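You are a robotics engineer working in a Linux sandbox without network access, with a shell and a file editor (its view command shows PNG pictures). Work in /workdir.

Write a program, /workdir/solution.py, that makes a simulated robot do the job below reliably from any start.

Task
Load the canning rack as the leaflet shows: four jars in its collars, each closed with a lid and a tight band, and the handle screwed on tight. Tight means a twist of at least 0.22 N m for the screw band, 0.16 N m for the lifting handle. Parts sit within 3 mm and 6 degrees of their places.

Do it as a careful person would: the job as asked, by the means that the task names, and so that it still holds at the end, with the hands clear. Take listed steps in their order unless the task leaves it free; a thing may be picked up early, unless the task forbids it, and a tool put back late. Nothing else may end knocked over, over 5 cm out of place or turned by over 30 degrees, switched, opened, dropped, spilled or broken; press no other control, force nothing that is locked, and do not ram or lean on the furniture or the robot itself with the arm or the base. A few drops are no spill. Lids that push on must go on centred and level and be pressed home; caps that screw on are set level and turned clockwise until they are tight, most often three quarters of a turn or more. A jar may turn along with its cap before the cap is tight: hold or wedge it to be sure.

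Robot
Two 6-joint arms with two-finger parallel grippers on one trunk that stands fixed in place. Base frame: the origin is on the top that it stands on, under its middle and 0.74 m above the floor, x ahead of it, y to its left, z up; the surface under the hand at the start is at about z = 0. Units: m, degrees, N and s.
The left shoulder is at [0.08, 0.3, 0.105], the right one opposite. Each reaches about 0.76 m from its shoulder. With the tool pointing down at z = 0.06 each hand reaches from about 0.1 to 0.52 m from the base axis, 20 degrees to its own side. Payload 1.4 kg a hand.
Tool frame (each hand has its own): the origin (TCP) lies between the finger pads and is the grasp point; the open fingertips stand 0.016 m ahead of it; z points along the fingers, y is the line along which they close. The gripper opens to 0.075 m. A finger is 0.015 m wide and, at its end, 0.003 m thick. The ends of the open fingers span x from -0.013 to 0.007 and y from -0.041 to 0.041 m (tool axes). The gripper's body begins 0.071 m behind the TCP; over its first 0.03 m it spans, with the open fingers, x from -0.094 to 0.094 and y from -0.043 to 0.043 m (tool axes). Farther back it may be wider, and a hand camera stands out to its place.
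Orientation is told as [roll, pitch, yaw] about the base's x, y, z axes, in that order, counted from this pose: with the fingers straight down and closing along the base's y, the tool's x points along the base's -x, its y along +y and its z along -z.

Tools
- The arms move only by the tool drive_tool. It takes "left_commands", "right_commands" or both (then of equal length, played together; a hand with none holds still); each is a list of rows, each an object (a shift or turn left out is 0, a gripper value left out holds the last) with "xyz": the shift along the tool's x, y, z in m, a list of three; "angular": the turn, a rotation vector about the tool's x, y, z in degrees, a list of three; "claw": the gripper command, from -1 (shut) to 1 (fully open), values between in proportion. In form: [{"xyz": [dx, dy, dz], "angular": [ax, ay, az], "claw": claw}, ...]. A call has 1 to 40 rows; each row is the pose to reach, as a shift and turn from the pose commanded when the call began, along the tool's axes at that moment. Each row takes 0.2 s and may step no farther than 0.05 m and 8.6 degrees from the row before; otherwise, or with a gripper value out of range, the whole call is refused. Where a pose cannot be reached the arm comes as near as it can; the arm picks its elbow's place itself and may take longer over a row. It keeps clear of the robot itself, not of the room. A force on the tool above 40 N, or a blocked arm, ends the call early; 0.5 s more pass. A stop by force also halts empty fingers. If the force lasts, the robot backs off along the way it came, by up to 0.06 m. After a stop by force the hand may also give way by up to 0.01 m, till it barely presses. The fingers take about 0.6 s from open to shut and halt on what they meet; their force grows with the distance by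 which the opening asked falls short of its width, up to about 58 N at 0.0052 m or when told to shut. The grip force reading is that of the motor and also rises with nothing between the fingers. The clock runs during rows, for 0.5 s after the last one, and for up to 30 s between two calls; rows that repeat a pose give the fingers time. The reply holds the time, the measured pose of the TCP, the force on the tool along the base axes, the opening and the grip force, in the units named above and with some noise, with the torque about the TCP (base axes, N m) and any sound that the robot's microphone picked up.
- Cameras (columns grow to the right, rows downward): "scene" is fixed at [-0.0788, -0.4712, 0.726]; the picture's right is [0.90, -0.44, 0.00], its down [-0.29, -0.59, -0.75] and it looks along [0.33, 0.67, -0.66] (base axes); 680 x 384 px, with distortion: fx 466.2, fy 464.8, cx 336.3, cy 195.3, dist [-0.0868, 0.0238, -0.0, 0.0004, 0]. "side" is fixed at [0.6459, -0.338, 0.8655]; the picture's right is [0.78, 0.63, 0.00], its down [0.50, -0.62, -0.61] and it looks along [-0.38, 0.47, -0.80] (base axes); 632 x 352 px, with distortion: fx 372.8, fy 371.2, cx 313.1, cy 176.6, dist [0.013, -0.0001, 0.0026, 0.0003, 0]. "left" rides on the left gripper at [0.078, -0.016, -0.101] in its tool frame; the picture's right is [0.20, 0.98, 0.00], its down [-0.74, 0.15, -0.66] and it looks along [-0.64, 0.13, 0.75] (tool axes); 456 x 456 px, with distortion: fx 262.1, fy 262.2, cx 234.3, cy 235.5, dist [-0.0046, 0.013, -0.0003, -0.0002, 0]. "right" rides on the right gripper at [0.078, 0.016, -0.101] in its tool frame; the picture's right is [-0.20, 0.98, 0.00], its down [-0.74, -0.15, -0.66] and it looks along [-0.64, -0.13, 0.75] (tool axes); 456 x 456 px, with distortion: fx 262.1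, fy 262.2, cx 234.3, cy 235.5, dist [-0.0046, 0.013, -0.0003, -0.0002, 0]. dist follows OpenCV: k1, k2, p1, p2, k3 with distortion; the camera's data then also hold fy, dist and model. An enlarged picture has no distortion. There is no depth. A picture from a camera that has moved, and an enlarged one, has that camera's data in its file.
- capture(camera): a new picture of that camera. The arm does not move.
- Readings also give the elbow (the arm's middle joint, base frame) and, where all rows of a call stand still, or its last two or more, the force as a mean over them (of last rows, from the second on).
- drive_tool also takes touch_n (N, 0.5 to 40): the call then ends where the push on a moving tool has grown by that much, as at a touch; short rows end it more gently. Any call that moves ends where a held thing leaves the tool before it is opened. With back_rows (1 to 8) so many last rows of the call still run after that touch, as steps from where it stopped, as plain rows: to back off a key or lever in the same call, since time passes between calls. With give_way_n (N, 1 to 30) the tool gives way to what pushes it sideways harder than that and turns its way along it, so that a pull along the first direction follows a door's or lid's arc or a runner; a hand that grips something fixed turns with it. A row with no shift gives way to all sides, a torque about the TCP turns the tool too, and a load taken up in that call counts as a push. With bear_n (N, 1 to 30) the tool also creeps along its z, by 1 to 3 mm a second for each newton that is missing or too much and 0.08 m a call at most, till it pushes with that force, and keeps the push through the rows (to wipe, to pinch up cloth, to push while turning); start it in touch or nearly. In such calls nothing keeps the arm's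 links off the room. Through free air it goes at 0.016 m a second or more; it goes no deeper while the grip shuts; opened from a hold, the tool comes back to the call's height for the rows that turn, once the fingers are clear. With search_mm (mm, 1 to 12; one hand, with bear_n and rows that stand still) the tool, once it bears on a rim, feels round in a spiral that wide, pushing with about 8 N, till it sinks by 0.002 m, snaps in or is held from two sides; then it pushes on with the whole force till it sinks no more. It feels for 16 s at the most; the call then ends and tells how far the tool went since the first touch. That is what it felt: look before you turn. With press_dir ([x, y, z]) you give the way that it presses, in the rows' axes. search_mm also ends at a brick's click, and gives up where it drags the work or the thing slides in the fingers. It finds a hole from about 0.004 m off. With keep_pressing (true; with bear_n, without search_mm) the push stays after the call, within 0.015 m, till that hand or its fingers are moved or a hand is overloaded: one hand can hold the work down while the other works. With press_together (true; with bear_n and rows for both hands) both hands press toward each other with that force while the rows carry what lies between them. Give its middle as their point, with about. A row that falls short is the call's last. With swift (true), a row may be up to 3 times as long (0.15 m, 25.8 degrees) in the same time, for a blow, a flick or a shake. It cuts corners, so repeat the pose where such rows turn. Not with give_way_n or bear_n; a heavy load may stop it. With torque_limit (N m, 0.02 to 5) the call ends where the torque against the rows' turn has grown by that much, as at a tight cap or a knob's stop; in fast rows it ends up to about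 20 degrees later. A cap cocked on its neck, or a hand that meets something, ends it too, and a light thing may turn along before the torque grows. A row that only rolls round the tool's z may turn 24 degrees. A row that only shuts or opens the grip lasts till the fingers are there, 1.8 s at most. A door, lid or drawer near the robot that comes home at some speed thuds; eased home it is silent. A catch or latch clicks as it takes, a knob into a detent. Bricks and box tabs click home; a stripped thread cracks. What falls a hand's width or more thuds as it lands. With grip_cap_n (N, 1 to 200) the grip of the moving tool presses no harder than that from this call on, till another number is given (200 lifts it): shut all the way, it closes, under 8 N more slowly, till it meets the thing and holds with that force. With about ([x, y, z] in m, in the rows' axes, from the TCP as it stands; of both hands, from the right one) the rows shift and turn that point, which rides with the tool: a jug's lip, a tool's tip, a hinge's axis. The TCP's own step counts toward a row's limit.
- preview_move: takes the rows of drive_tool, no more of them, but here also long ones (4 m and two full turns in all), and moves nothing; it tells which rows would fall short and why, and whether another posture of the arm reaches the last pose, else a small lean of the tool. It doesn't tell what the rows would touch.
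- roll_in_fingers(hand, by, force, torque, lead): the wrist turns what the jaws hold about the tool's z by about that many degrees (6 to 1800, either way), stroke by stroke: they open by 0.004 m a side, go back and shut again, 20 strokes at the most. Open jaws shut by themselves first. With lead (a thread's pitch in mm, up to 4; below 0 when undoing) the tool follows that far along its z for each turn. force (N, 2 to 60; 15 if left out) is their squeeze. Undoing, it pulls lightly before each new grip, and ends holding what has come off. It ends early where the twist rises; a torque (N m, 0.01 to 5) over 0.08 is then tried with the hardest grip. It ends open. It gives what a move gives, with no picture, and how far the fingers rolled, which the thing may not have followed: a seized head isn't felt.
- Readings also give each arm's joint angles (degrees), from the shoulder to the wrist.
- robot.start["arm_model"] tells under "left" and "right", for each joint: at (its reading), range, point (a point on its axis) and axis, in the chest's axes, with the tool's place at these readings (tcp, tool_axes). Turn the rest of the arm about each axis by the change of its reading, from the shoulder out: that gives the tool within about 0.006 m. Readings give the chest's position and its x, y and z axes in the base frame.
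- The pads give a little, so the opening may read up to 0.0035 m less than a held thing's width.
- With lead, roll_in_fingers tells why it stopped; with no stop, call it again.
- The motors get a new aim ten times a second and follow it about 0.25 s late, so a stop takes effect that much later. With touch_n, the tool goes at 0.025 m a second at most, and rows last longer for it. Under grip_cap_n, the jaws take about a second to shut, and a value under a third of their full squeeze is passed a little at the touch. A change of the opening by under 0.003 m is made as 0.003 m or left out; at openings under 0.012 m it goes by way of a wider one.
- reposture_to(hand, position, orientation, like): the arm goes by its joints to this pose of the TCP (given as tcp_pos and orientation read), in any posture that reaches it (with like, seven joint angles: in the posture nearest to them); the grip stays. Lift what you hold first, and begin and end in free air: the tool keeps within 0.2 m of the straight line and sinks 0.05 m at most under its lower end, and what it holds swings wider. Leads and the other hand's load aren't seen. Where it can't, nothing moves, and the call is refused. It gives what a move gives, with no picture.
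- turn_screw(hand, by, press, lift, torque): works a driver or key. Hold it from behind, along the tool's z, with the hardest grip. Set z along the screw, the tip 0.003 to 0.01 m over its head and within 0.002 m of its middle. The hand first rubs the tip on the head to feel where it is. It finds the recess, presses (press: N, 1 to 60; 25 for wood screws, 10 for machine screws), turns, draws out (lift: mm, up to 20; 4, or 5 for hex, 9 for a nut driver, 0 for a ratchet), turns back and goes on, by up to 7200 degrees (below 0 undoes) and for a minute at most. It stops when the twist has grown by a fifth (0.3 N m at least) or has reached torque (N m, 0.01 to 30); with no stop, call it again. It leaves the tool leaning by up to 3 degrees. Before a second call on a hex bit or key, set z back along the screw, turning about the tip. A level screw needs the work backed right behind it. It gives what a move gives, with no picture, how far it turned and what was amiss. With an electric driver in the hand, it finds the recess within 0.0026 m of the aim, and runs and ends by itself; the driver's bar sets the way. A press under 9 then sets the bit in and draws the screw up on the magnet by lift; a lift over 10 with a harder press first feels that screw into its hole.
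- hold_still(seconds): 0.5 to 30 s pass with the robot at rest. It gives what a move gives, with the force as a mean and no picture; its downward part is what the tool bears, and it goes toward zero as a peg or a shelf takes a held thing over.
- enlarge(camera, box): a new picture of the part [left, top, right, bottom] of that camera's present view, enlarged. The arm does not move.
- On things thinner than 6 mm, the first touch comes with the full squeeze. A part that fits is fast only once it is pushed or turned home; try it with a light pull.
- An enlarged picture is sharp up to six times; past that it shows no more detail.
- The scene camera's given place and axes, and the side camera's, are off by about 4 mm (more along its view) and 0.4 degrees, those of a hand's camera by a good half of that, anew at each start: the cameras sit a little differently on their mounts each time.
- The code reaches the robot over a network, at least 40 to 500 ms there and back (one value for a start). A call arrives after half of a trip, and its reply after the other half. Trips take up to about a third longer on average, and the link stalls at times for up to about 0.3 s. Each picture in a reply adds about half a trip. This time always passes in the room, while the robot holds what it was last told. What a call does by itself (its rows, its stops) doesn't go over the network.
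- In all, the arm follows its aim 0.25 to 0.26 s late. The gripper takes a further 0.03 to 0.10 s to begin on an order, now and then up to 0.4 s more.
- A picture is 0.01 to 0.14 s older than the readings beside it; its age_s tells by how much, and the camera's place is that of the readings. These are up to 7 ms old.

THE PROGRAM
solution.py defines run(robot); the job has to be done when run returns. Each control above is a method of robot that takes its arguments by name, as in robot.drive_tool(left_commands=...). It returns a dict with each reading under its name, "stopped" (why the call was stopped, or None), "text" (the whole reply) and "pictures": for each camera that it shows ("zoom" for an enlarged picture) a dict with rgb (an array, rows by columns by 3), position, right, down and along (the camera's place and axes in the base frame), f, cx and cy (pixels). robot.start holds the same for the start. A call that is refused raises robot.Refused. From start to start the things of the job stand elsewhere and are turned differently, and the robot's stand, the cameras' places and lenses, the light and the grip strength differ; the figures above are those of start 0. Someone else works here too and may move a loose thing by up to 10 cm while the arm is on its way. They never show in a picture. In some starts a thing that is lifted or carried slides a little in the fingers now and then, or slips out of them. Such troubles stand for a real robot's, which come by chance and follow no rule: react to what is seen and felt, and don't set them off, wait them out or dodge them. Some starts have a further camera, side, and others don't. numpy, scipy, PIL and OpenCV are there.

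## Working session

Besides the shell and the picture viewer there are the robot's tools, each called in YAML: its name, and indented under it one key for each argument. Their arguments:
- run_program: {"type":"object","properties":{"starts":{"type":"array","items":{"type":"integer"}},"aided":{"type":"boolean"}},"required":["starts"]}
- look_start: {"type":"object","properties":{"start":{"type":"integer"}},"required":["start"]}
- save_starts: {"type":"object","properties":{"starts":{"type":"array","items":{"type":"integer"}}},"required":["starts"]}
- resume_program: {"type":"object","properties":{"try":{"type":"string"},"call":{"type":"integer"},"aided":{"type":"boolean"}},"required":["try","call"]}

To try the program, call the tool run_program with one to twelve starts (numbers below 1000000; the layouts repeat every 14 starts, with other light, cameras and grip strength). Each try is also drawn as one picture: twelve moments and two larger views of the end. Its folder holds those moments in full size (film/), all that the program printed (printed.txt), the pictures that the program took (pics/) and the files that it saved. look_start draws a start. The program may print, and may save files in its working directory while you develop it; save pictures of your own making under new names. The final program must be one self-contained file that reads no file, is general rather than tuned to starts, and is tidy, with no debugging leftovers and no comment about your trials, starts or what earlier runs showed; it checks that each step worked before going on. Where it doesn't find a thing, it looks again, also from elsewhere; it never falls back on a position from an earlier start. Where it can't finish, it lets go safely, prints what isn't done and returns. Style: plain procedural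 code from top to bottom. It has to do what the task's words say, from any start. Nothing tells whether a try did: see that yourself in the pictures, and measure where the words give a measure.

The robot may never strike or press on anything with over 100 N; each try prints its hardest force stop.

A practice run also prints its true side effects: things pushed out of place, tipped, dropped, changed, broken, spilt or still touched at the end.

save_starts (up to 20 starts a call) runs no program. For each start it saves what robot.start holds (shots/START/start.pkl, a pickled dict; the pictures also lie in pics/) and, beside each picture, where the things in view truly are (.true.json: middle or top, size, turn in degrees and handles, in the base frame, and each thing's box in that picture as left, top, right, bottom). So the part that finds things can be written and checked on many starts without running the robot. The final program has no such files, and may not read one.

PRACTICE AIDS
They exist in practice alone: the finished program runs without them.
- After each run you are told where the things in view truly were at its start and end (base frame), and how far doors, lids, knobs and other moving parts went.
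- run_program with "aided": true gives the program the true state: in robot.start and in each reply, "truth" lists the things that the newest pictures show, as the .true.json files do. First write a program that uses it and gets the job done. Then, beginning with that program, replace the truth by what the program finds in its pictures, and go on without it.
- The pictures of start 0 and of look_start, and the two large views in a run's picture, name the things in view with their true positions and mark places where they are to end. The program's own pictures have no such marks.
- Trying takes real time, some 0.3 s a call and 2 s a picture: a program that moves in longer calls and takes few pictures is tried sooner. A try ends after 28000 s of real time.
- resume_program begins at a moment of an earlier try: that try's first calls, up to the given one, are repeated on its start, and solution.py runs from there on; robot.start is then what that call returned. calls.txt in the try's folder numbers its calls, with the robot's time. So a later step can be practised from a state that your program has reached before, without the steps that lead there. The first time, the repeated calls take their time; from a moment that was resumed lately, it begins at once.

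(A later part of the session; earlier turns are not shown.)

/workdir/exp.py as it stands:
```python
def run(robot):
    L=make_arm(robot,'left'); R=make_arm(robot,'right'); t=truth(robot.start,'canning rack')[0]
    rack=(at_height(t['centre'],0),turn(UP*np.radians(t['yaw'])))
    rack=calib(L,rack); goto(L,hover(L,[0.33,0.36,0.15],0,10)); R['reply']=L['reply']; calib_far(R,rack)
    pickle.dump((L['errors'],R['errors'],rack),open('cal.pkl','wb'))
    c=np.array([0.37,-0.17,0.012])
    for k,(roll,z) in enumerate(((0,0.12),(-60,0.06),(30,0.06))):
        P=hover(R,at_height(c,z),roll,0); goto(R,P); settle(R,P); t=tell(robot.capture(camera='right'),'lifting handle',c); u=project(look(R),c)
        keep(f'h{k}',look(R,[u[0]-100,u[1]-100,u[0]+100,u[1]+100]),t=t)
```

View /workdir/tmp/a.png

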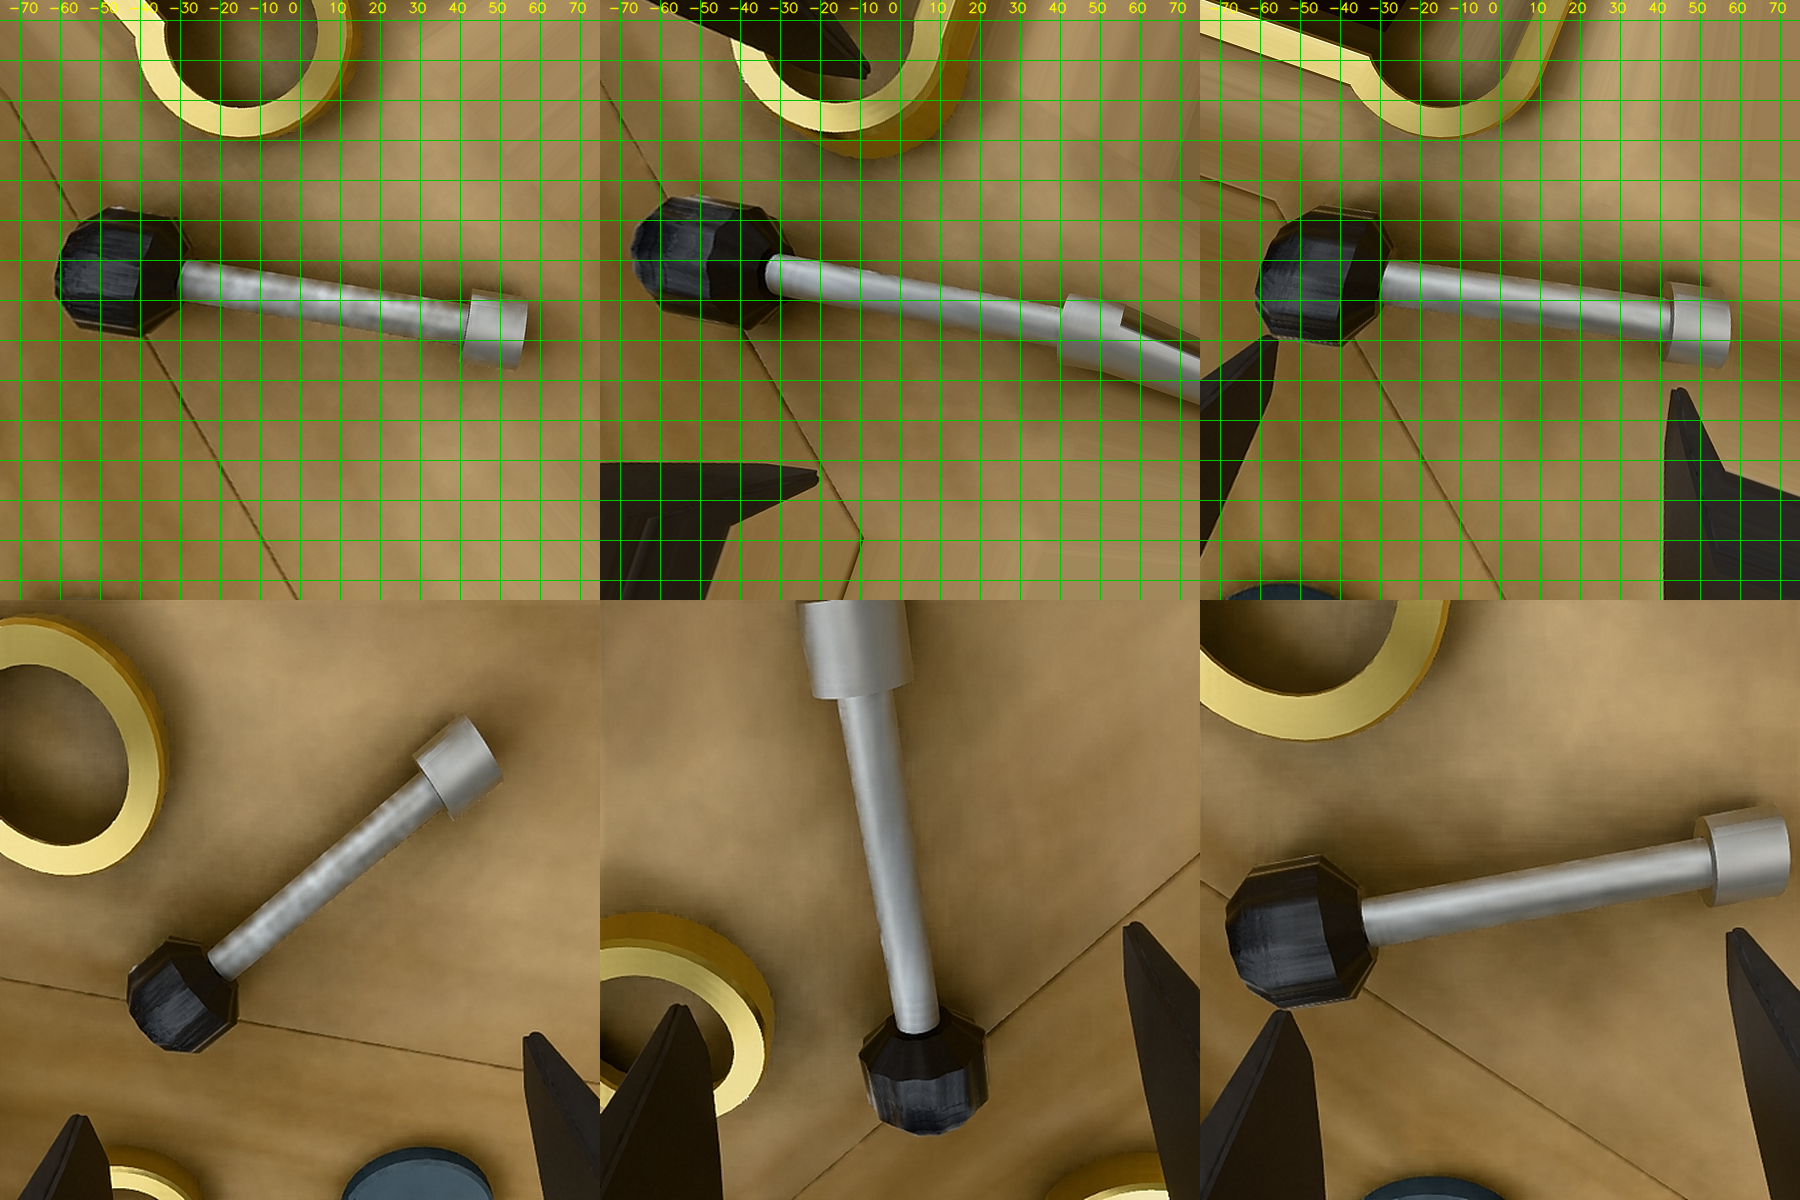

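```bash
cd /workdir; ls; cat mk.sh; cat src/p0_head.py src/p1_kin.py
```

```text
__pycache__
dev.py
exp.py
geo.py
grid0.py
kin0.py
layouts.pkl
lib.py
lib0.py
mk.sh
mont.py
pics
runs
shots
show.py
solution.py
src
start0
t1.py
t10.py
t11.py
t12.py
t13.py
t14.py
t15.py
t16.py
t2.py
t3.py
t4.py
t5.py
t6.py
t7.py
t8.py
t9.py
tmp
#!/bin/sh
# usage: mk.sh exp.py  -> dev build ; mk.sh -> final build
cd /workdir
if [ -n "$1" ]; then cat src/p*.py dev.py "$@" > solution.py; else cat src/p*.py > solution.py; fi
python3 -m py_compile solution.py
"""Loads the canning rack as its leaflet shows: jars, lids, screw bands, then the lifting handle.

Units are metres and radians unless a name says otherwise. A pose is a pair (position, axes), the
axes being the columns of a rotation matrix. "Read" poses are those that the motors report; all
others are true poses, got from the read ones through a calibration on the rack's hole pattern.
"""
import cv2
import numpy as np
from scipy import ndimage
from scipy.optimize import least_squares
from scipy.spatial import cKDTree
from scipy.spatial.transform import Rotation

# The robot.
HANDS = ("left", "right")
SIDE = {"left": 1, "right": -1}
BASE_X, BASE_Y = 0.06, 0.3
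SHOULDER_OUT, SHOULDER_UP = 0.02, 0.105
UPPER_ARM, FOREARM, WRIST_LINK = 0.264, 0.25224, 0.0741
ELBOW_KINK = np.arctan2(0.06, 0.245)
WRIST_TO_TCP = np.array([0.044, 0.0, 0.1662])
JOINT_LOW = np.radians([-140, -88, 2, -88, -88, -118])
JOINT_HIGH = np.radians([140, 118, 175, 88, 88, 118])
TOOL_DOWN = np.diag([-1.0, 1.0, -1.0])
CAMERA_PLACE = np.array([0.0782, -0.0162, -0.1006])
CAMERA_RIGHT = np.array([0.203, 0.9792, 0.0])
CAMERA_ALONG = np.array([-0.6425, 0.1331, 0.7546])
OPENING = 0.075
UP = np.array([0.0, 0.0, 1.0])

# The rack and its parts.
HOLE_PITCH, HOLE_ROWS = 0.14 / 11, 12
PLATE_TOP, PLATE_HALF = 0.004, 0.085
COLLAR_OFFSET, COLLAR_INNER, COLLAR_OUTER, COLLAR_TOP = 0.046, 0.029, 0.032, 0.024
BOSS_RADIUS, BOSS_TOP, STUD_TOP = 0.01, 0.012, 0.023


# ---------------------------------------------------------------- geometry and kinematics

def turn(vector):
    """The rotation matrix of a rotation vector."""
    return cv2.Rodrigues(np.array(vector, float))[0]


def turn_between(a, b):
    """The rotation vector, in base axes, that takes the axes a to the axes b."""
    return Rotation.from_matrix(b @ a.T).as_rotvec()


def unit(v):
    return v / np.linalg.norm(v, axis=-1, keepdims=True)


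def wrap(angle):
    return (angle + np.pi) % (2 * np.pi) - np.pi


def at_height(point, z):
    return np.array([point[0], point[1], z])


def tool_axes(yaw, lean=0.0):
    """Fingers down and closing level; the camera looks toward yaw, and lean tips the fingers that way."""
    return turn(UP * yaw) @ turn([0, -lean, 0]) @ TOOL_DOWN


def arm_base(hand):
    return np.array([BASE_X, SIDE[hand] * BASE_Y, 0.0])


def bearing(hand, point):
    """Direction and level distance of a point from the arm's base."""
    d = point[:2] - arm_base(hand)[:2]
    return np.arctan2(d[1], d[0]), np.hypot(*d)


def forward(hand, q):
    """The TCP's pose at the joint angles q (base, shoulder, elbow, wrist pitch, wrist yaw, roll)."""
    slopes = np.array([q[1], q[1] + q[2] - ELBOW_KINK, q[1] + q[2] + q[3]])
    lengths = np.array([UPPER_ARM, FOREARM, WRIST_LINK])
    swing = turn(UP * q[0])
    wrist = swing @ [SHOULDER_OUT + lengths @ np.sin(slopes), 0, SHOULDER_UP + lengths @ np.cos(slopes)]
    axes = swing @ turn([0, slopes[2], 0]) @ turn([q[4], 0, 0]) @ turn(UP * q[5])
    return arm_base(hand) + wrist + axes @ WRIST_TO_TCP, axes


def inverse(hand, pose):
    """Joint angles for a pose, elbow up; the elbow's is below its range where the pose is too far."""
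    wrist = pose[0] - pose[1] @ WRIST_TO_TCP - arm_base(hand)
    swing = np.arctan2(wrist[1], wrist[0])
    m = turn(-UP * swing) @ pose[1]
    slope = np.arctan2(m[0, 2], m[2, 2]) % (2 * np.pi)
    out = np.hypot(wrist[0], wrist[1]) - SHOULDER_OUT - WRIST_LINK * np.sin(slope)
    up = wrist[2] - SHOULDER_UP - WRIST_LINK * np.cos(slope)
    cosine = (out ** 2 + up ** 2 - UPPER_ARM ** 2 - FOREARM ** 2) / (2 * UPPER_ARM * FOREARM)
    bend = np.arccos(np.clip(cosine, -1, 1))
    shoulder = np.arctan2(out, up) - np.arctan2(FOREARM * np.sin(bend), UPPER_ARM + FOREARM * np.cos(bend))
    elbow = bend + ELBOW_KINK if cosine < 1 else 1 - cosine
    return np.array([swing, shoulder, elbow, slope - shoulder - elbow,
                     -np.arcsin(m[1, 2]), np.arctan2(m[1, 0], m[1, 1])])


def true_pose(hand, errors, read):
    """Where the TCP truly is at a read pose. errors: six joint offsets, the base's tilt and shift."""
    position, axes = forward(hand, inverse(hand, read) + errors[:6])
    tilt = turn([errors[6], errors[7], 0])
    return arm_base(hand) + errors[8:11] + tilt @ (position - arm_base(hand)), tilt @ axes


def joints_for(arm, pose):
    """The joint readings at which the TCP is truly at this pose."""
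    hand, errors = arm["hand"], arm["errors"]
    tilt = turn([errors[6], errors[7], 0]).T
    level = arm_base(hand) + tilt @ (pose[0] - arm_base(hand) - errors[8:11]), tilt @ pose[1]
    return inverse(hand, level) - errors[:6]


def joint_room(q):
    """How far the tightest joint is from its end; a nearly stretched elbow counts as near its end."""
    return min(np.min(q - JOINT_LOW), np.min(JOINT_HIGH - q), (q[2] - ELBOW_KINK - np.radians(12)) / 2)


def camera_mount(hand, errors):
    """The hand camera's pose in the tool frame. errors[11:] are its shift and turn on the mount."""
    mirror = np.array([1, SIDE[hand], 1])
    along = unit(CAMERA_ALONG * mirror)
    down = unit(np.cross(along, CAMERA_RIGHT * mirror * SIDE[hand]))
    axes = np.stack([np.cross(down, along), down, along], 1)
    return CAMERA_PLACE * mirror + errors[11:14], turn(errors[14:17]) @ axes


def compose(a, b):
    return a[0] + a[1] @ b[0], a[1] @ b[1]


def invert(a):
    return -a[1].T @ a[0], a[1].T


def read_pose(reply, hand):
    angles = Rotation.from_euler("xyz", reply[hand + "_orientation"], degrees=True)
    return np.array(reply[hand + "_tcp_pos"], float), angles.as_matrix() @ TOOL_DOWN
```

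```bash
cd /workdir; cat src/p2_vision.py src/p3_motion.py
```

```text
# ---------------------------------------------------------------- pictures

def make_view(picture, pose):
    """A picture together with its lens and the pose of its camera."""
    lens = np.array([[picture["f"], 0, picture["cx"]], [0, picture.get("fy", picture["f"]), picture["cy"]],
                     [0, 0, 1]], float)
    return {"rgb": np.asarray(picture["rgb"], np.float32), "lens": lens, "pose": pose,
            "dist": np.array(picture.get("dist", np.zeros(5)), float)}


def fixed_view(picture):
    axes = np.stack([picture["right"], picture["down"], picture["along"]], 1)
    return make_view(picture, (np.array(picture["position"], float), Rotation.from_matrix(axes).as_matrix()))


def project(view, points):
    """Pixel positions of points; those behind the camera or far to its side land outside the picture."""
    local = (np.asarray(points) - view["pose"][0]) @ view["pose"][1]
    depth = np.maximum(local[..., 2], 1e-6)
    x, y = np.clip(local[..., 0] / depth, -2, 2), np.clip(local[..., 1] / depth, -2, 2)
    k1, k2, p1, p2, k3 = view["dist"]
    r2 = x * x + y * y
    gain = 1 + r2 * (k1 + r2 * (k2 + r2 * k3))
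    u = x * gain + 2 * p1 * x * y + p2 * (r2 + 2 * x * x)
    v = y * gain + 2 * p2 * x * y + p1 * (r2 + 2 * y * y)
    lens = view["lens"]
    return np.stack([lens[0, 0] * u + lens[0, 2], lens[1, 1] * v + lens[1, 2]], -1)


def sight_lines(view, pixels):
    flat = cv2.undistortPoints(np.asarray(pixels, float).reshape(-1, 1, 2), view["lens"], view["dist"])
    return unit(np.c_[flat.reshape(-1, 2), np.ones(len(flat))]) @ view["pose"][1].T


def on_level(view, pixels, z):
    """Where the sight lines through pixels meet the level z."""
    lines = sight_lines(view, pixels)
    return view["pose"][0] + lines * ((z - view["pose"][0][2]) / lines[:, 2])[:, None]


def sample(image, pixels):
    """The picture's values at pixel positions given as a rows by columns by 2 array."""
    pixels = pixels.astype(np.float32)
    return cv2.remap(image, pixels[..., 0], pixels[..., 1], cv2.INTER_CUBIC, borderMode=cv2.BORDER_REPLICATE)


def in_picture(view, pixels, border=1):
    rows, columns = view["rgb"].shape[:2]
    return np.all((pixels >= border) & (pixels <= np.array([columns, rows]) - 1 - border), -1)


def level_grid(centre, half, step):
    """Points of a level square about centre: rows run along x and columns along y."""
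    ticks = np.arange(-round(half / step), round(half / step) + 1) * step
    return np.asarray(centre) + np.stack(np.broadcast_arrays(ticks[:, None], ticks[None, :], 0.0), -1)


def circle(radius, count):
    angles = np.arange(count) * 2 * np.pi / count
    return radius * np.stack([np.cos(angles), np.sin(angles), 0 * angles], 1)


# ---------------------------------------------------------------- the rack's holes

def find_holes(view, centre, half):
    """Pixel positions of dark dots of the holes' size on the level of the rack's plate."""
    step = 0.0005
    grid = level_grid(at_height(centre, PLATE_TOP), half, step)
    pixels = project(view, grid)
    grey = np.maximum(sample(view["rgb"], pixels).mean(2), 0) + 8
    shade = np.log(grey)
    smooth = cv2.GaussianBlur(shade, (0, 0), 2.2)
    blob = cv2.GaussianBlur(shade, (0, 0), 5.8) - cv2.GaussianBlur(shade, (0, 0), 2.9)
    inside = ndimage.minimum_filter(in_picture(view, pixels), 17, mode="constant")
    inside[:10], inside[-10:], inside[:, :10], inside[:, -10:] = False, False, False, False
    ring = np.round(circle(8.5, 12)).astype(int)
    down, across = np.mgrid[-7:8, -7:8]
    dots = []
    for row, column in zip(*np.nonzero((blob == ndimage.maximum_filter(blob, 9)) & (blob > 0.05) & inside)):
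        around = np.sort(smooth[row + ring[:, 0], column + ring[:, 1]])
        if around[0] - smooth[row, column] < 0.3:
            continue
        light, dark = np.exp(around[3]), np.exp(smooth[row, column])
        patch = grey[row - 7:row + 8, column - 7:column + 8]
        weight = np.clip(0.75 - (patch - dark) / (light - dark), 0, 0.5) * (np.hypot(down, across) < 7.2)
        shift = np.array([(weight * down).sum(), (weight * across).sum(), 0]) / weight.sum()
        dots.append(grid[row, column] + shift * step)
    return project(view, np.array(dots).reshape(-1, 3))


def grow_lattice(points, seed, side):
    """Number the points that lie on the square lattice through seed with this side, growing outward."""
    mapping = np.array([[side[0], -side[1], seed[0]], [side[1], side[0], seed[1]], [0, 0, 1]])
    for reach, slack in ((1.5, 0.2), (2.5, 0.2), (4, 0.2), (6, 0.2), (9, 0.17), (16, 0.14), (16, 0.1)):
        exact = cv2.perspectiveTransform(points[None], np.linalg.inv(mapping))[0]
        index = np.round(exact)
        good = (np.hypot(*(exact - index).T) < slack) & (np.hypot(*index.T) < reach)
        design = np.c_[index[good], np.ones(good.sum())]
        if good.sum() < 3 or np.linalg.matrix_rank(design) < 3:
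            return np.zeros(len(points), bool), index
        mapping = np.vstack([np.linalg.lstsq(design, points[good], rcond=None)[0].T, [0, 0, 1]])
        if good.sum() >= 14 and np.linalg.svd(index[good] - index[good].mean(0))[1][1] > 4:
            mapping = cv2.findHomography(index[good], points[good])[0]
        if mapping is None or abs(np.linalg.det(mapping)) < 1e-9:
            return np.zeros(len(points), bool), index
    return good, index


def hole_is_hidden(places, eye):
    """Whether holes (in the rack's frame) are missing or hidden from the eye by the boss or a collar."""
    hidden = (np.abs(places[:, :2]).max(1) > HOLE_PITCH * HOLE_ROWS / 2) | (np.hypot(*places[:, :2].T) < BOSS_RADIUS)
    at_rim = places + (eye - places) * (COLLAR_TOP - PLATE_TOP) / (eye[2] - PLATE_TOP)
    for collar in collar_places((np.zeros(3), np.eye(3))):
        foot, rim = np.hypot(*(places - collar)[:, :2].T), np.hypot(*(at_rim - collar)[:, :2].T)
        hidden |= (np.minimum(foot, rim) < COLLAR_OUTER) & (np.maximum(foot, rim) > COLLAR_INNER)
    return hidden


def collar_places(rack):
    corners = np.array([[1, 1, 0], [-1, 1, 0], [-1, -1, 0], [1, -1, 0]]) * COLLAR_OFFSET
    return rack[0] + corners @ rack[1].T


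def solve_camera(view, points, pixels, guess):
    """The camera pose that sees points at pixels, and the median error in pixels."""
    shift, axes = invert(guess)
    spin, shift = cv2.Rodrigues(axes)[0], shift.reshape(3, 1).copy()
    keep = np.ones(len(points), bool)
    for _ in range(3):
        _, spin, shift = cv2.solvePnP(points[keep], pixels[keep], view["lens"], view["dist"], spin, shift, True)
        pose = invert((shift.ravel(), turn(spin.ravel())))
        error = np.hypot(*(project({**view, "pose": pose}, points) - pixels).T)
        keep = error < max(3 * np.median(error), 0.15)
    return pose, np.median(error)


def sight_rack(view, centre, half=0.13, known=None):
    """The rack's pose as this view has it, from the holes near centre; None if they do not tell.

    The pose has all six freedoms, so that it shows the error of the camera's pose as well. A known
    earlier pose settles which of the four like sides is which, and a count of the rows left in doubt.
    """
    pixels = find_holes(view, centre, half)
    if len(pixels) < 10:
        return None
    points = on_level(view, pixels, PLATE_TOP)[:, :2]
    gaps, near = cKDTree(points).query(points, 4)
    misfit = np.abs(gaps[:, 1:3] / HOLE_PITCH - 1).max(1)
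    seeds = np.argsort(misfit + 0.1 * np.abs(gaps[:, 3] / HOLE_PITCH - 1))[:12]
    good, index = max((grow_lattice(points, points[k], points[near[k, 1]] - points[k]) for k in seeds),
                      key=lambda fit: fit[0].sum())
    if good.sum() < 10:
        return None
    points, pixels = points[good], pixels[good]
    lattice = np.c_[index[good] * HOLE_PITCH, np.full(len(points), PLATE_TOP)]
    affine = np.linalg.lstsq(np.c_[lattice[:, :2], np.ones(len(points))], points, rcond=None)[0]
    rough = at_height(affine[2], 0), turn(UP * np.arctan2(affine[0, 1], affine[0, 0]))
    eye, error = solve_camera(view, lattice, pixels, compose(invert(rough), view["pose"]))
    found = compose(view["pose"], invert(eye))
    if error > 0.6 or found[1][2, 2] < np.cos(np.radians(12)) or abs(found[0][2]) > 0.04:
        return None
    choices = []
    for i in np.arange(-HOLE_ROWS, HOLE_ROWS) + 0.5:
        for j in np.arange(-HOLE_ROWS, HOLE_ROWS) + 0.5:
            middle = np.array([i, j, 0]) * HOLE_PITCH
            if (np.abs(lattice - middle).max(1) > HOLE_PITCH * HOLE_ROWS / 2).sum() > 3:
                continue
            place = found[0] + found[1] @ middle
            misses = hole_is_hidden(lattice - middle, eye[0] - middle).sum()
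            moved = known is None or np.hypot(*(place - known[0])[:2]) > HOLE_PITCH / 2
            choices.append((misses + 3.5 * moved, misses, place))
    choices.sort(key=lambda choice: choice[0])
    if not choices or choices[0][1] > 0.15 * len(lattice) or (choices[1:] and choices[1][0] - choices[0][0] < 3):
        return None
    quarters = [found[1] @ turn(UP * k * np.pi / 2) for k in range(4)]
    axes = max(quarters, key=lambda m: m[:, 0] @ (np.eye(3) if known is None else known[1])[:, 0])
    return {"pose": (choices[0][2], axes), "holes": len(lattice)}


def levelled(pose):
    return at_height(pose[0], 0), turn(UP * np.arctan2(pose[1][1, 0] - pose[1][0, 1], pose[1][0, 0] + pose[1][1, 1]))


# ---------------------------------------------------------------- moving and looking

def make_arm(robot, hand):
    return {"robot": robot, "hand": hand, "errors": np.zeros(17), "reply": robot.start}


def reading(arm, name):
    return arm["reply"][arm["hand"] + "_" + name]


def tcp_pose(arm):
    return true_pose(arm["hand"], arm["errors"], read_pose(arm["reply"], arm["hand"]))


def joints_now(arm):
    return inverse(arm["hand"], read_pose(arm["reply"], arm["hand"]))


def drive(arm, rows, **options):
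    arm["reply"] = arm["robot"].drive_tool(**{arm["hand"] + "_commands": rows}, **options)
    return arm["reply"]["stopped"]


def row_to(start, pose):
    """The drive_tool row that leads from one pose to another."""
    return {"xyz": ((pose[0] - start[0]) @ start[1]).tolist(),
            "angular": np.degrees(turn_between(start[1], pose[1]) @ start[1]).tolist()}


def joint_path(corners, step=np.radians(2)):
    path = [corners[0]]
    for a, b in zip(corners, corners[1:]):
        path.extend(np.linspace(a, b, int(np.abs(b - a).max() / step) + 2)[1:])


def follow(arm, corners, stride=0.04, claw=None, **options):
    """Move through these joint angles, easing in and out. Returns why it stopped, or None."""
    path = joint_path([joints_now(arm)] + list(corners))
    poses = [forward(arm["hand"], q) for q in path]
    steps = [max(np.linalg.norm(b[0] - a[0]) / stride, np.linalg.norm(turn_between(a[1], b[1])) / np.radians(7.8))
             for a, b in zip(poses, poses[1:])]
    progress = np.r_[0, np.cumsum(steps)]
    ease = min(0.5, progress[-1] / 3)
    marks = np.r_[np.linspace(ease, progress[-1] - ease, int(progress[-1] - 2 * ease) + 2), progress[-1]]
    poses = [forward(arm["hand"], [np.interp(mark, progress, angle) for angle in path.T]) for mark in marks]
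    start = forward(arm["hand"], path[0])
    while poses:
        batch, poses = poses[:40], poses[40:]
        rows = [row_to(start, pose) for pose in batch]
        stopped = drive(arm, rows if claw is None else [{**row, "claw": claw} for row in rows], **options)
        if stopped:
            return stopped
        start = batch[-1]
    return None


def slide(arm, pose, stride=0.02, **options):
    """Move in a straight line to a pose near by. Returns why it stopped, or None."""
    start = tcp_pose(arm)
    spin = turn_between(start[1], pose[1])
    parts = np.linspace(0, 1, int(np.linalg.norm(pose[0] - start[0]) / 0.02) + 2)[1:]
    corners = [joints_for(arm, (start[0] + part * (pose[0] - start[0]), turn(part * spin) @ start[1])) for part in parts]
    return follow(arm, corners, stride, **options)


def settle(arm, pose, within=0.0007, tries=4):
    """Work the joints' friction out until the TCP rests at the pose; returns the distance left."""
    aim = forward(arm["hand"], joints_for(arm, pose))
    for attempt in range(tries + 1):
        now = read_pose(arm["reply"], arm["hand"])
        gap, twist = np.linalg.norm(aim[0] - now[0]), np.linalg.norm(turn_between(now[1], aim[1]))
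        if attempt == tries or (gap < within and twist < np.radians(0.6)):
            return gap
        if gap > 0.01 or twist > np.radians(4):
            slide(arm, pose)
        else:
            part = 1 if gap > 0.0025 else 0.7
            drive(arm, [{name: [part * value for value in values] for name, values in row_to(now, aim).items()}] * 2)


def set_fingers(arm, opening, **options):
    drive(arm, [{"claw": float(np.clip(2 * opening / OPENING - 1, -1, 1))}] * 2, **options)


def camera_pose(arm):
    return compose(tcp_pose(arm), camera_mount(arm["hand"], arm["errors"]))


def look(arm, box=None):
    """A new view from the hand's camera, of the whole picture or of an enlarged box."""
    robot, hand = arm["robot"], arm["hand"]
    if box is None:
        picture = robot.capture(camera=hand)["pictures"][hand]
    else:
        picture = robot.enlarge(camera=hand, box=[int(value) for value in box])["pictures"]["zoom"]
    return make_view(picture, camera_pose(arm))


# ---------------------------------------------------------------- calibration

ERROR_SPREAD = np.r_[[np.radians(1.5)] * 6, [np.radians(0.4)] * 2, [0.002] * 3, [0.0025] * 3, [np.radians(0.2)] * 3]


def fit_errors(hand, sightings, rack, rack_spread, tips=None):
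    """The arm's errors and the rack's pose that best explain the sightings (read pose, rack in the camera)."""
    def rack_at(values):
        return rack[0] + [values[17], values[18], 0], turn(UP * values[19]) @ rack[1]

    def misfit(values):
        mount, terms = camera_mount(hand, values), [values[:17] / ERROR_SPREAD, values[17:] / rack_spread]
        for read, seen in sightings:
            camera = compose(true_pose(hand, values, read), mount)
            wanted = compose(rack_at(values), invert(seen))
            terms.append((compose(camera, seen)[0] - rack_at(values)[0]) / 0.0006)
            terms.append(turn_between(camera[1], wanted[1]) / np.radians(0.2))
        if tips is not None:
            terms.append((compose(mount, (tips, np.eye(3)))[0] - FINGERTIPS) / 0.0005)
        return np.concatenate(terms)

    fit = least_squares(misfit, np.zeros(20), x_scale=np.r_[ERROR_SPREAD, rack_spread], loss="soft_l1", f_scale=2)
    return fit.x[:17], rack_at(fit.x), np.sqrt(np.mean(fit.fun[20:] ** 2))
```

```bash
cd /workdir; cat dev.py; echo ------; cat exp.py; echo -----; cat lib.py; cat show.py; nproc; free -g
```

```text
import pickle, time, os
np.set_printoptions(suppress=True,linewidth=200,precision=2)
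_LOG=open('log.txt','a')
def log(*a):
    print(*a,file=_LOG,flush=True)
SAVE={}
def keep(name,view,**kw):
    v=dict(view); v['rgb']=v['rgb'].astype(np.uint8); v.update(kw); SAVE[name]=v; pickle.dump(SAVE,open('out.pkl','wb'))
def truth(reply,name):
    return [t for t in reply['truth'] if t['name']==name]
def near(reply,name,p):
    return min(truth(reply,name),key=lambda t:np.linalg.norm(np.array(t['centre'])[:2]-np.array(p)[:2]))
def status(arm,tag=''):
    r=arm['reply']; h=arm['hand']; p,R=tcp_pose(arm)
    log(tag,'t',r['time_s'],'tcp',p*1000,'tilt',np.degrees(R[:2,2]),'F',r[h+'_contact_force'],'M',r[h+'_moment'],'w',r[h+'_gripper_width'],'g',r[h+'_grasp_force'],r['stopped'],{k:v for k,v in r.items() if not k.startswith(('left','right','chest')) and k not in('text','truth','pictures','stopped','time_s')})
def tell(reply,name,p):
    t=near(reply,name,p); log('   TRUTH',name,t['centre'],'yaw',t['yaw'],'tilt',t['tilt'],{k:v for k,v in t.items() if k not in('name','centre','size','yaw','tilt','foot_top_z')}); return t
def zoom_scene(robot,X,w,name,cam='scene',start=None):
    v=fixed_view((start or robot.start)['pictures'][cam]); u=project(v,np.array(X,float)); 
    r=robot.enlarge(camera=cam,box=[int(u[0]-w),int(u[1]-w),int(u[0]+w),int(u[1]+w)]); keep(name,fixed_view(r['pictures']['zoom'])); return r
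def hover(arm,p,roll=0,lean=0):
    p=np.array(p,float); return p,tool_axes(bearing(arm['hand'],p)[0]+np.radians(roll),np.radians(lean))
def goto(arm,pose,**k):
    q=joints_for(arm,pose); assert joint_room(q)>0,(pose,np.degrees(q)); s=follow(arm,[q],**k); assert not s,s
def calib(arm,rack):
    S=[]
    for roll,lean,z,back in ((0,5,0.11,0),(-80,0,0.1,0),(0,25,0.12,0.05),(80,0,0.1,0),(0,0,0.09,0.04)):
        p,R=hover(arm,at_height(rack[0],z),roll,lean); p=p+back*R[:,0]*[1,1,0]
        goto(arm,(p,R)); drive(arm,[{}]); v=look(arm); x=sight_rack(v,rack[0])
        pose=x['pose']; pose=(pose[0],max([pose[1]@turn(UP*k*np.pi/2) for k in range(4)],key=lambda m:m[:,0]@rack[1][:,0]))
        S.append((read_pose(arm['reply'],arm['hand']),compose(invert(v['pose']),pose)))
    arm['errors'],rack,e=fit_errors(arm['hand'],S,rack,np.array([0.0004,0.0004,0.005]))
    log('errors',np.degrees(arm['errors'][:8]),arm['errors'][8:14]*1000,np.degrees(arm['errors'][14:]),rack[0]*1000,e)
    return rack
def both(robot,c,names=('screw band','currant jelly jar','sealing lid','canning rack')):
    r=robot.capture(camera='scene'); s='      '
    for n in names:
        try:
            t=near(r,n,c); s+=f"{n.split()[-1]} {t['centre']} y{t['yaw']} t{t['tilt']} | "
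        except Exception as e: s+='no '+n+' | '
    log(s)
def spin_rows(arm,centre,yaw0,yaw1,z0,z1,step=8):
    n=int(abs(np.degrees(yaw1-yaw0))/step)+1
    start=read_pose(arm['reply'],arm['hand'])
    return [row_to(start,forward(arm['hand'],joints_for(arm,(at_height(centre,z0+(z1-z0)*k/n),tool_axes(yaw0+(yaw1-yaw0)*k/n))))) for k in range(1,n+1)]
def yaw_now(arm):
    R=tcp_pose(arm)[1]; return np.arctan2(-R[0,1],R[1,1])
def rel(robot,col):
    r=robot.capture(camera='scene'); b=near(r,'screw band',col); j=near(r,'currant jelly jar',col); k=near(r,'canning rack',col)
    log('      rel',(b['yaw']-j['yaw']+180)%360-180,'band',b['centre'],b['yaw'],b['tilt'],'jar',j['centre'],j['yaw'],j['tilt'],'rack',k['centre'],k['yaw'],k['tilt'])
def gauge(arm,n=8):
    robot=arm['robot']; out=[]
    for k in range(n):
        drive(arm,[{'angular':[0,0,(2.37 if k<n/2 else -1.91)]}])
        r=robot.capture(camera=arm['hand']); p=tcp_pose(arm)[0]; b=near(r,'screw band',p); j=near(r,'currant jelly jar',p)
        out.append((b['yaw']-j['yaw']+180)%360-180)
    log('      GAUGE',np.mean(out),out,'tilt',b['tilt'],j['tilt'],b['centre'],j['centre'])
STIFF=np.array([160,200,160,14,12,8.])
def pushing(hand,q,force):
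    tip=forward(hand,q)[0]
    return q+np.array([(forward(hand,q+1e-5*e)[0]-tip)@force/1e-5 for e in np.eye(6)])/STIFF
def calib_far(arm,rack):
    S=[]; h=arm['hand']; b,r=bearing(h,rack[0]); d=np.array([np.cos(b),np.sin(b),0])
    for roll,lean,z,back,side in ((0,25,0.13,0.09,0),(-70,25,0.13,0.09,0.03),(0,45,0.17,0.12,0),(70,25,0.13,0.09,-0.03),(0,15,0.11,0.12,0.0)):
        back=max(back-0.5*(0.57-r),0.02)
        p=at_height(rack[0],z)-d*back+side*np.cross(UP,d); A=tool_axes(b,np.radians(lean))@turn(UP*np.radians(roll))
        goto(arm,(p,A)); drive(arm,[{}]); v=look(arm); x=sight_rack(v,rack[0])
        if not x: log('no rack'); continue
        pose=x['pose']; pose=(pose[0],max([pose[1]@turn(UP*k*np.pi/2) for k in range(4)],key=lambda m:m[:,0]@rack[1][:,0]))
        S.append((read_pose(arm['reply'],h),compose(invert(v['pose']),pose)))
    arm['errors'],rk,e=fit_errors(h,S,rack,np.array([0.0002,0.0002,0.002]))
    log('errors',np.degrees(arm['errors'][:8]),arm['errors'][8:14]*1000,np.degrees(arm['errors'][14:]),rk[0]*1000,e)
------
def run(robot):
    L=make_arm(robot,'left'); R=make_arm(robot,'right'); t=truth(robot.start,'canning rack')[0]
    rack=(at_height(t['centre'],0),turn(UP*np.radians(t['yaw'])))
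    rack=calib(L,rack); goto(L,hover(L,[0.33,0.36,0.15],0,10)); R['reply']=L['reply']; calib_far(R,rack)
    pickle.dump((L['errors'],R['errors'],rack),open('cal.pkl','wb'))
    c=np.array([0.37,-0.17,0.012])
    for k,(roll,z) in enumerate(((0,0.12),(-60,0.06),(30,0.06))):
        P=hover(R,at_height(c,z),roll,0); goto(R,P); settle(R,P); t=tell(robot.capture(camera='right'),'lifting handle',c); u=project(look(R),c)
        keep(f'h{k}',look(R,[u[0]-100,u[1]-100,u[0]+100,u[1]+100]),t=t)
-----
import glob,pickle,json,sys
for f in sorted(glob.glob('/workdir/src/p*.py')): exec(open(f).read())
np.set_printoptions(suppress=True,linewidth=200,precision=3)
def bgr(v,s=1):
    im=np.ascontiguousarray(np.clip(v['rgb'],0,255).astype(np.uint8)[...,::-1])
    return cv2.resize(im,None,fx=s,fy=s,interpolation=cv2.INTER_CUBIC) if s!=1 else im
def draw(im,v,pts,col=(0,255,0),s=1,closed=False,t=1):
    u=(project(v,np.asarray(pts,float))+0.5)*s-0.5
    cv2.polylines(im,[np.round(u*16).astype(np.int32)],closed,col,t,cv2.LINE_AA,4)
def tile(ims,cols):
    h=max(i.shape[0] for i in ims); w=max(i.shape[1] for i in ims); rows=(len(ims)+cols-1)//cols
    out=np.zeros((rows*h,cols*w,3),np.uint8)
    for k,i in enumerate(ims): out[k//cols*h:k//cols*h+i.shape[0],k%cols*w:k%cols*w+i.shape[1]]=i
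    return out
def label(im,s,p=(3,14),col=(0,255,255)): cv2.putText(im,s,p,0,0.45,col,1,cv2.LINE_AA); return im
import pickle,sys,cv2,mont,glob
d=pickle.load(open(sys.argv[1],'rb')); ims=[]
for k in sys.argv[4:]:
    p=d[k][0] if isinstance(d[k],tuple) else d[k]
    im=p['rgb'][:,:,::-1].copy(); cv2.putText(im,k,(3,14),0,0.5,(0,255,255),1); ims.append(im)
mont.mont(ims,sys.argv[2],int(sys.argv[3]))
2
               total        used        free      shared  buff/cache   available
Mem:               3           0           3           0           0           3
Swap:              0           0           0
```

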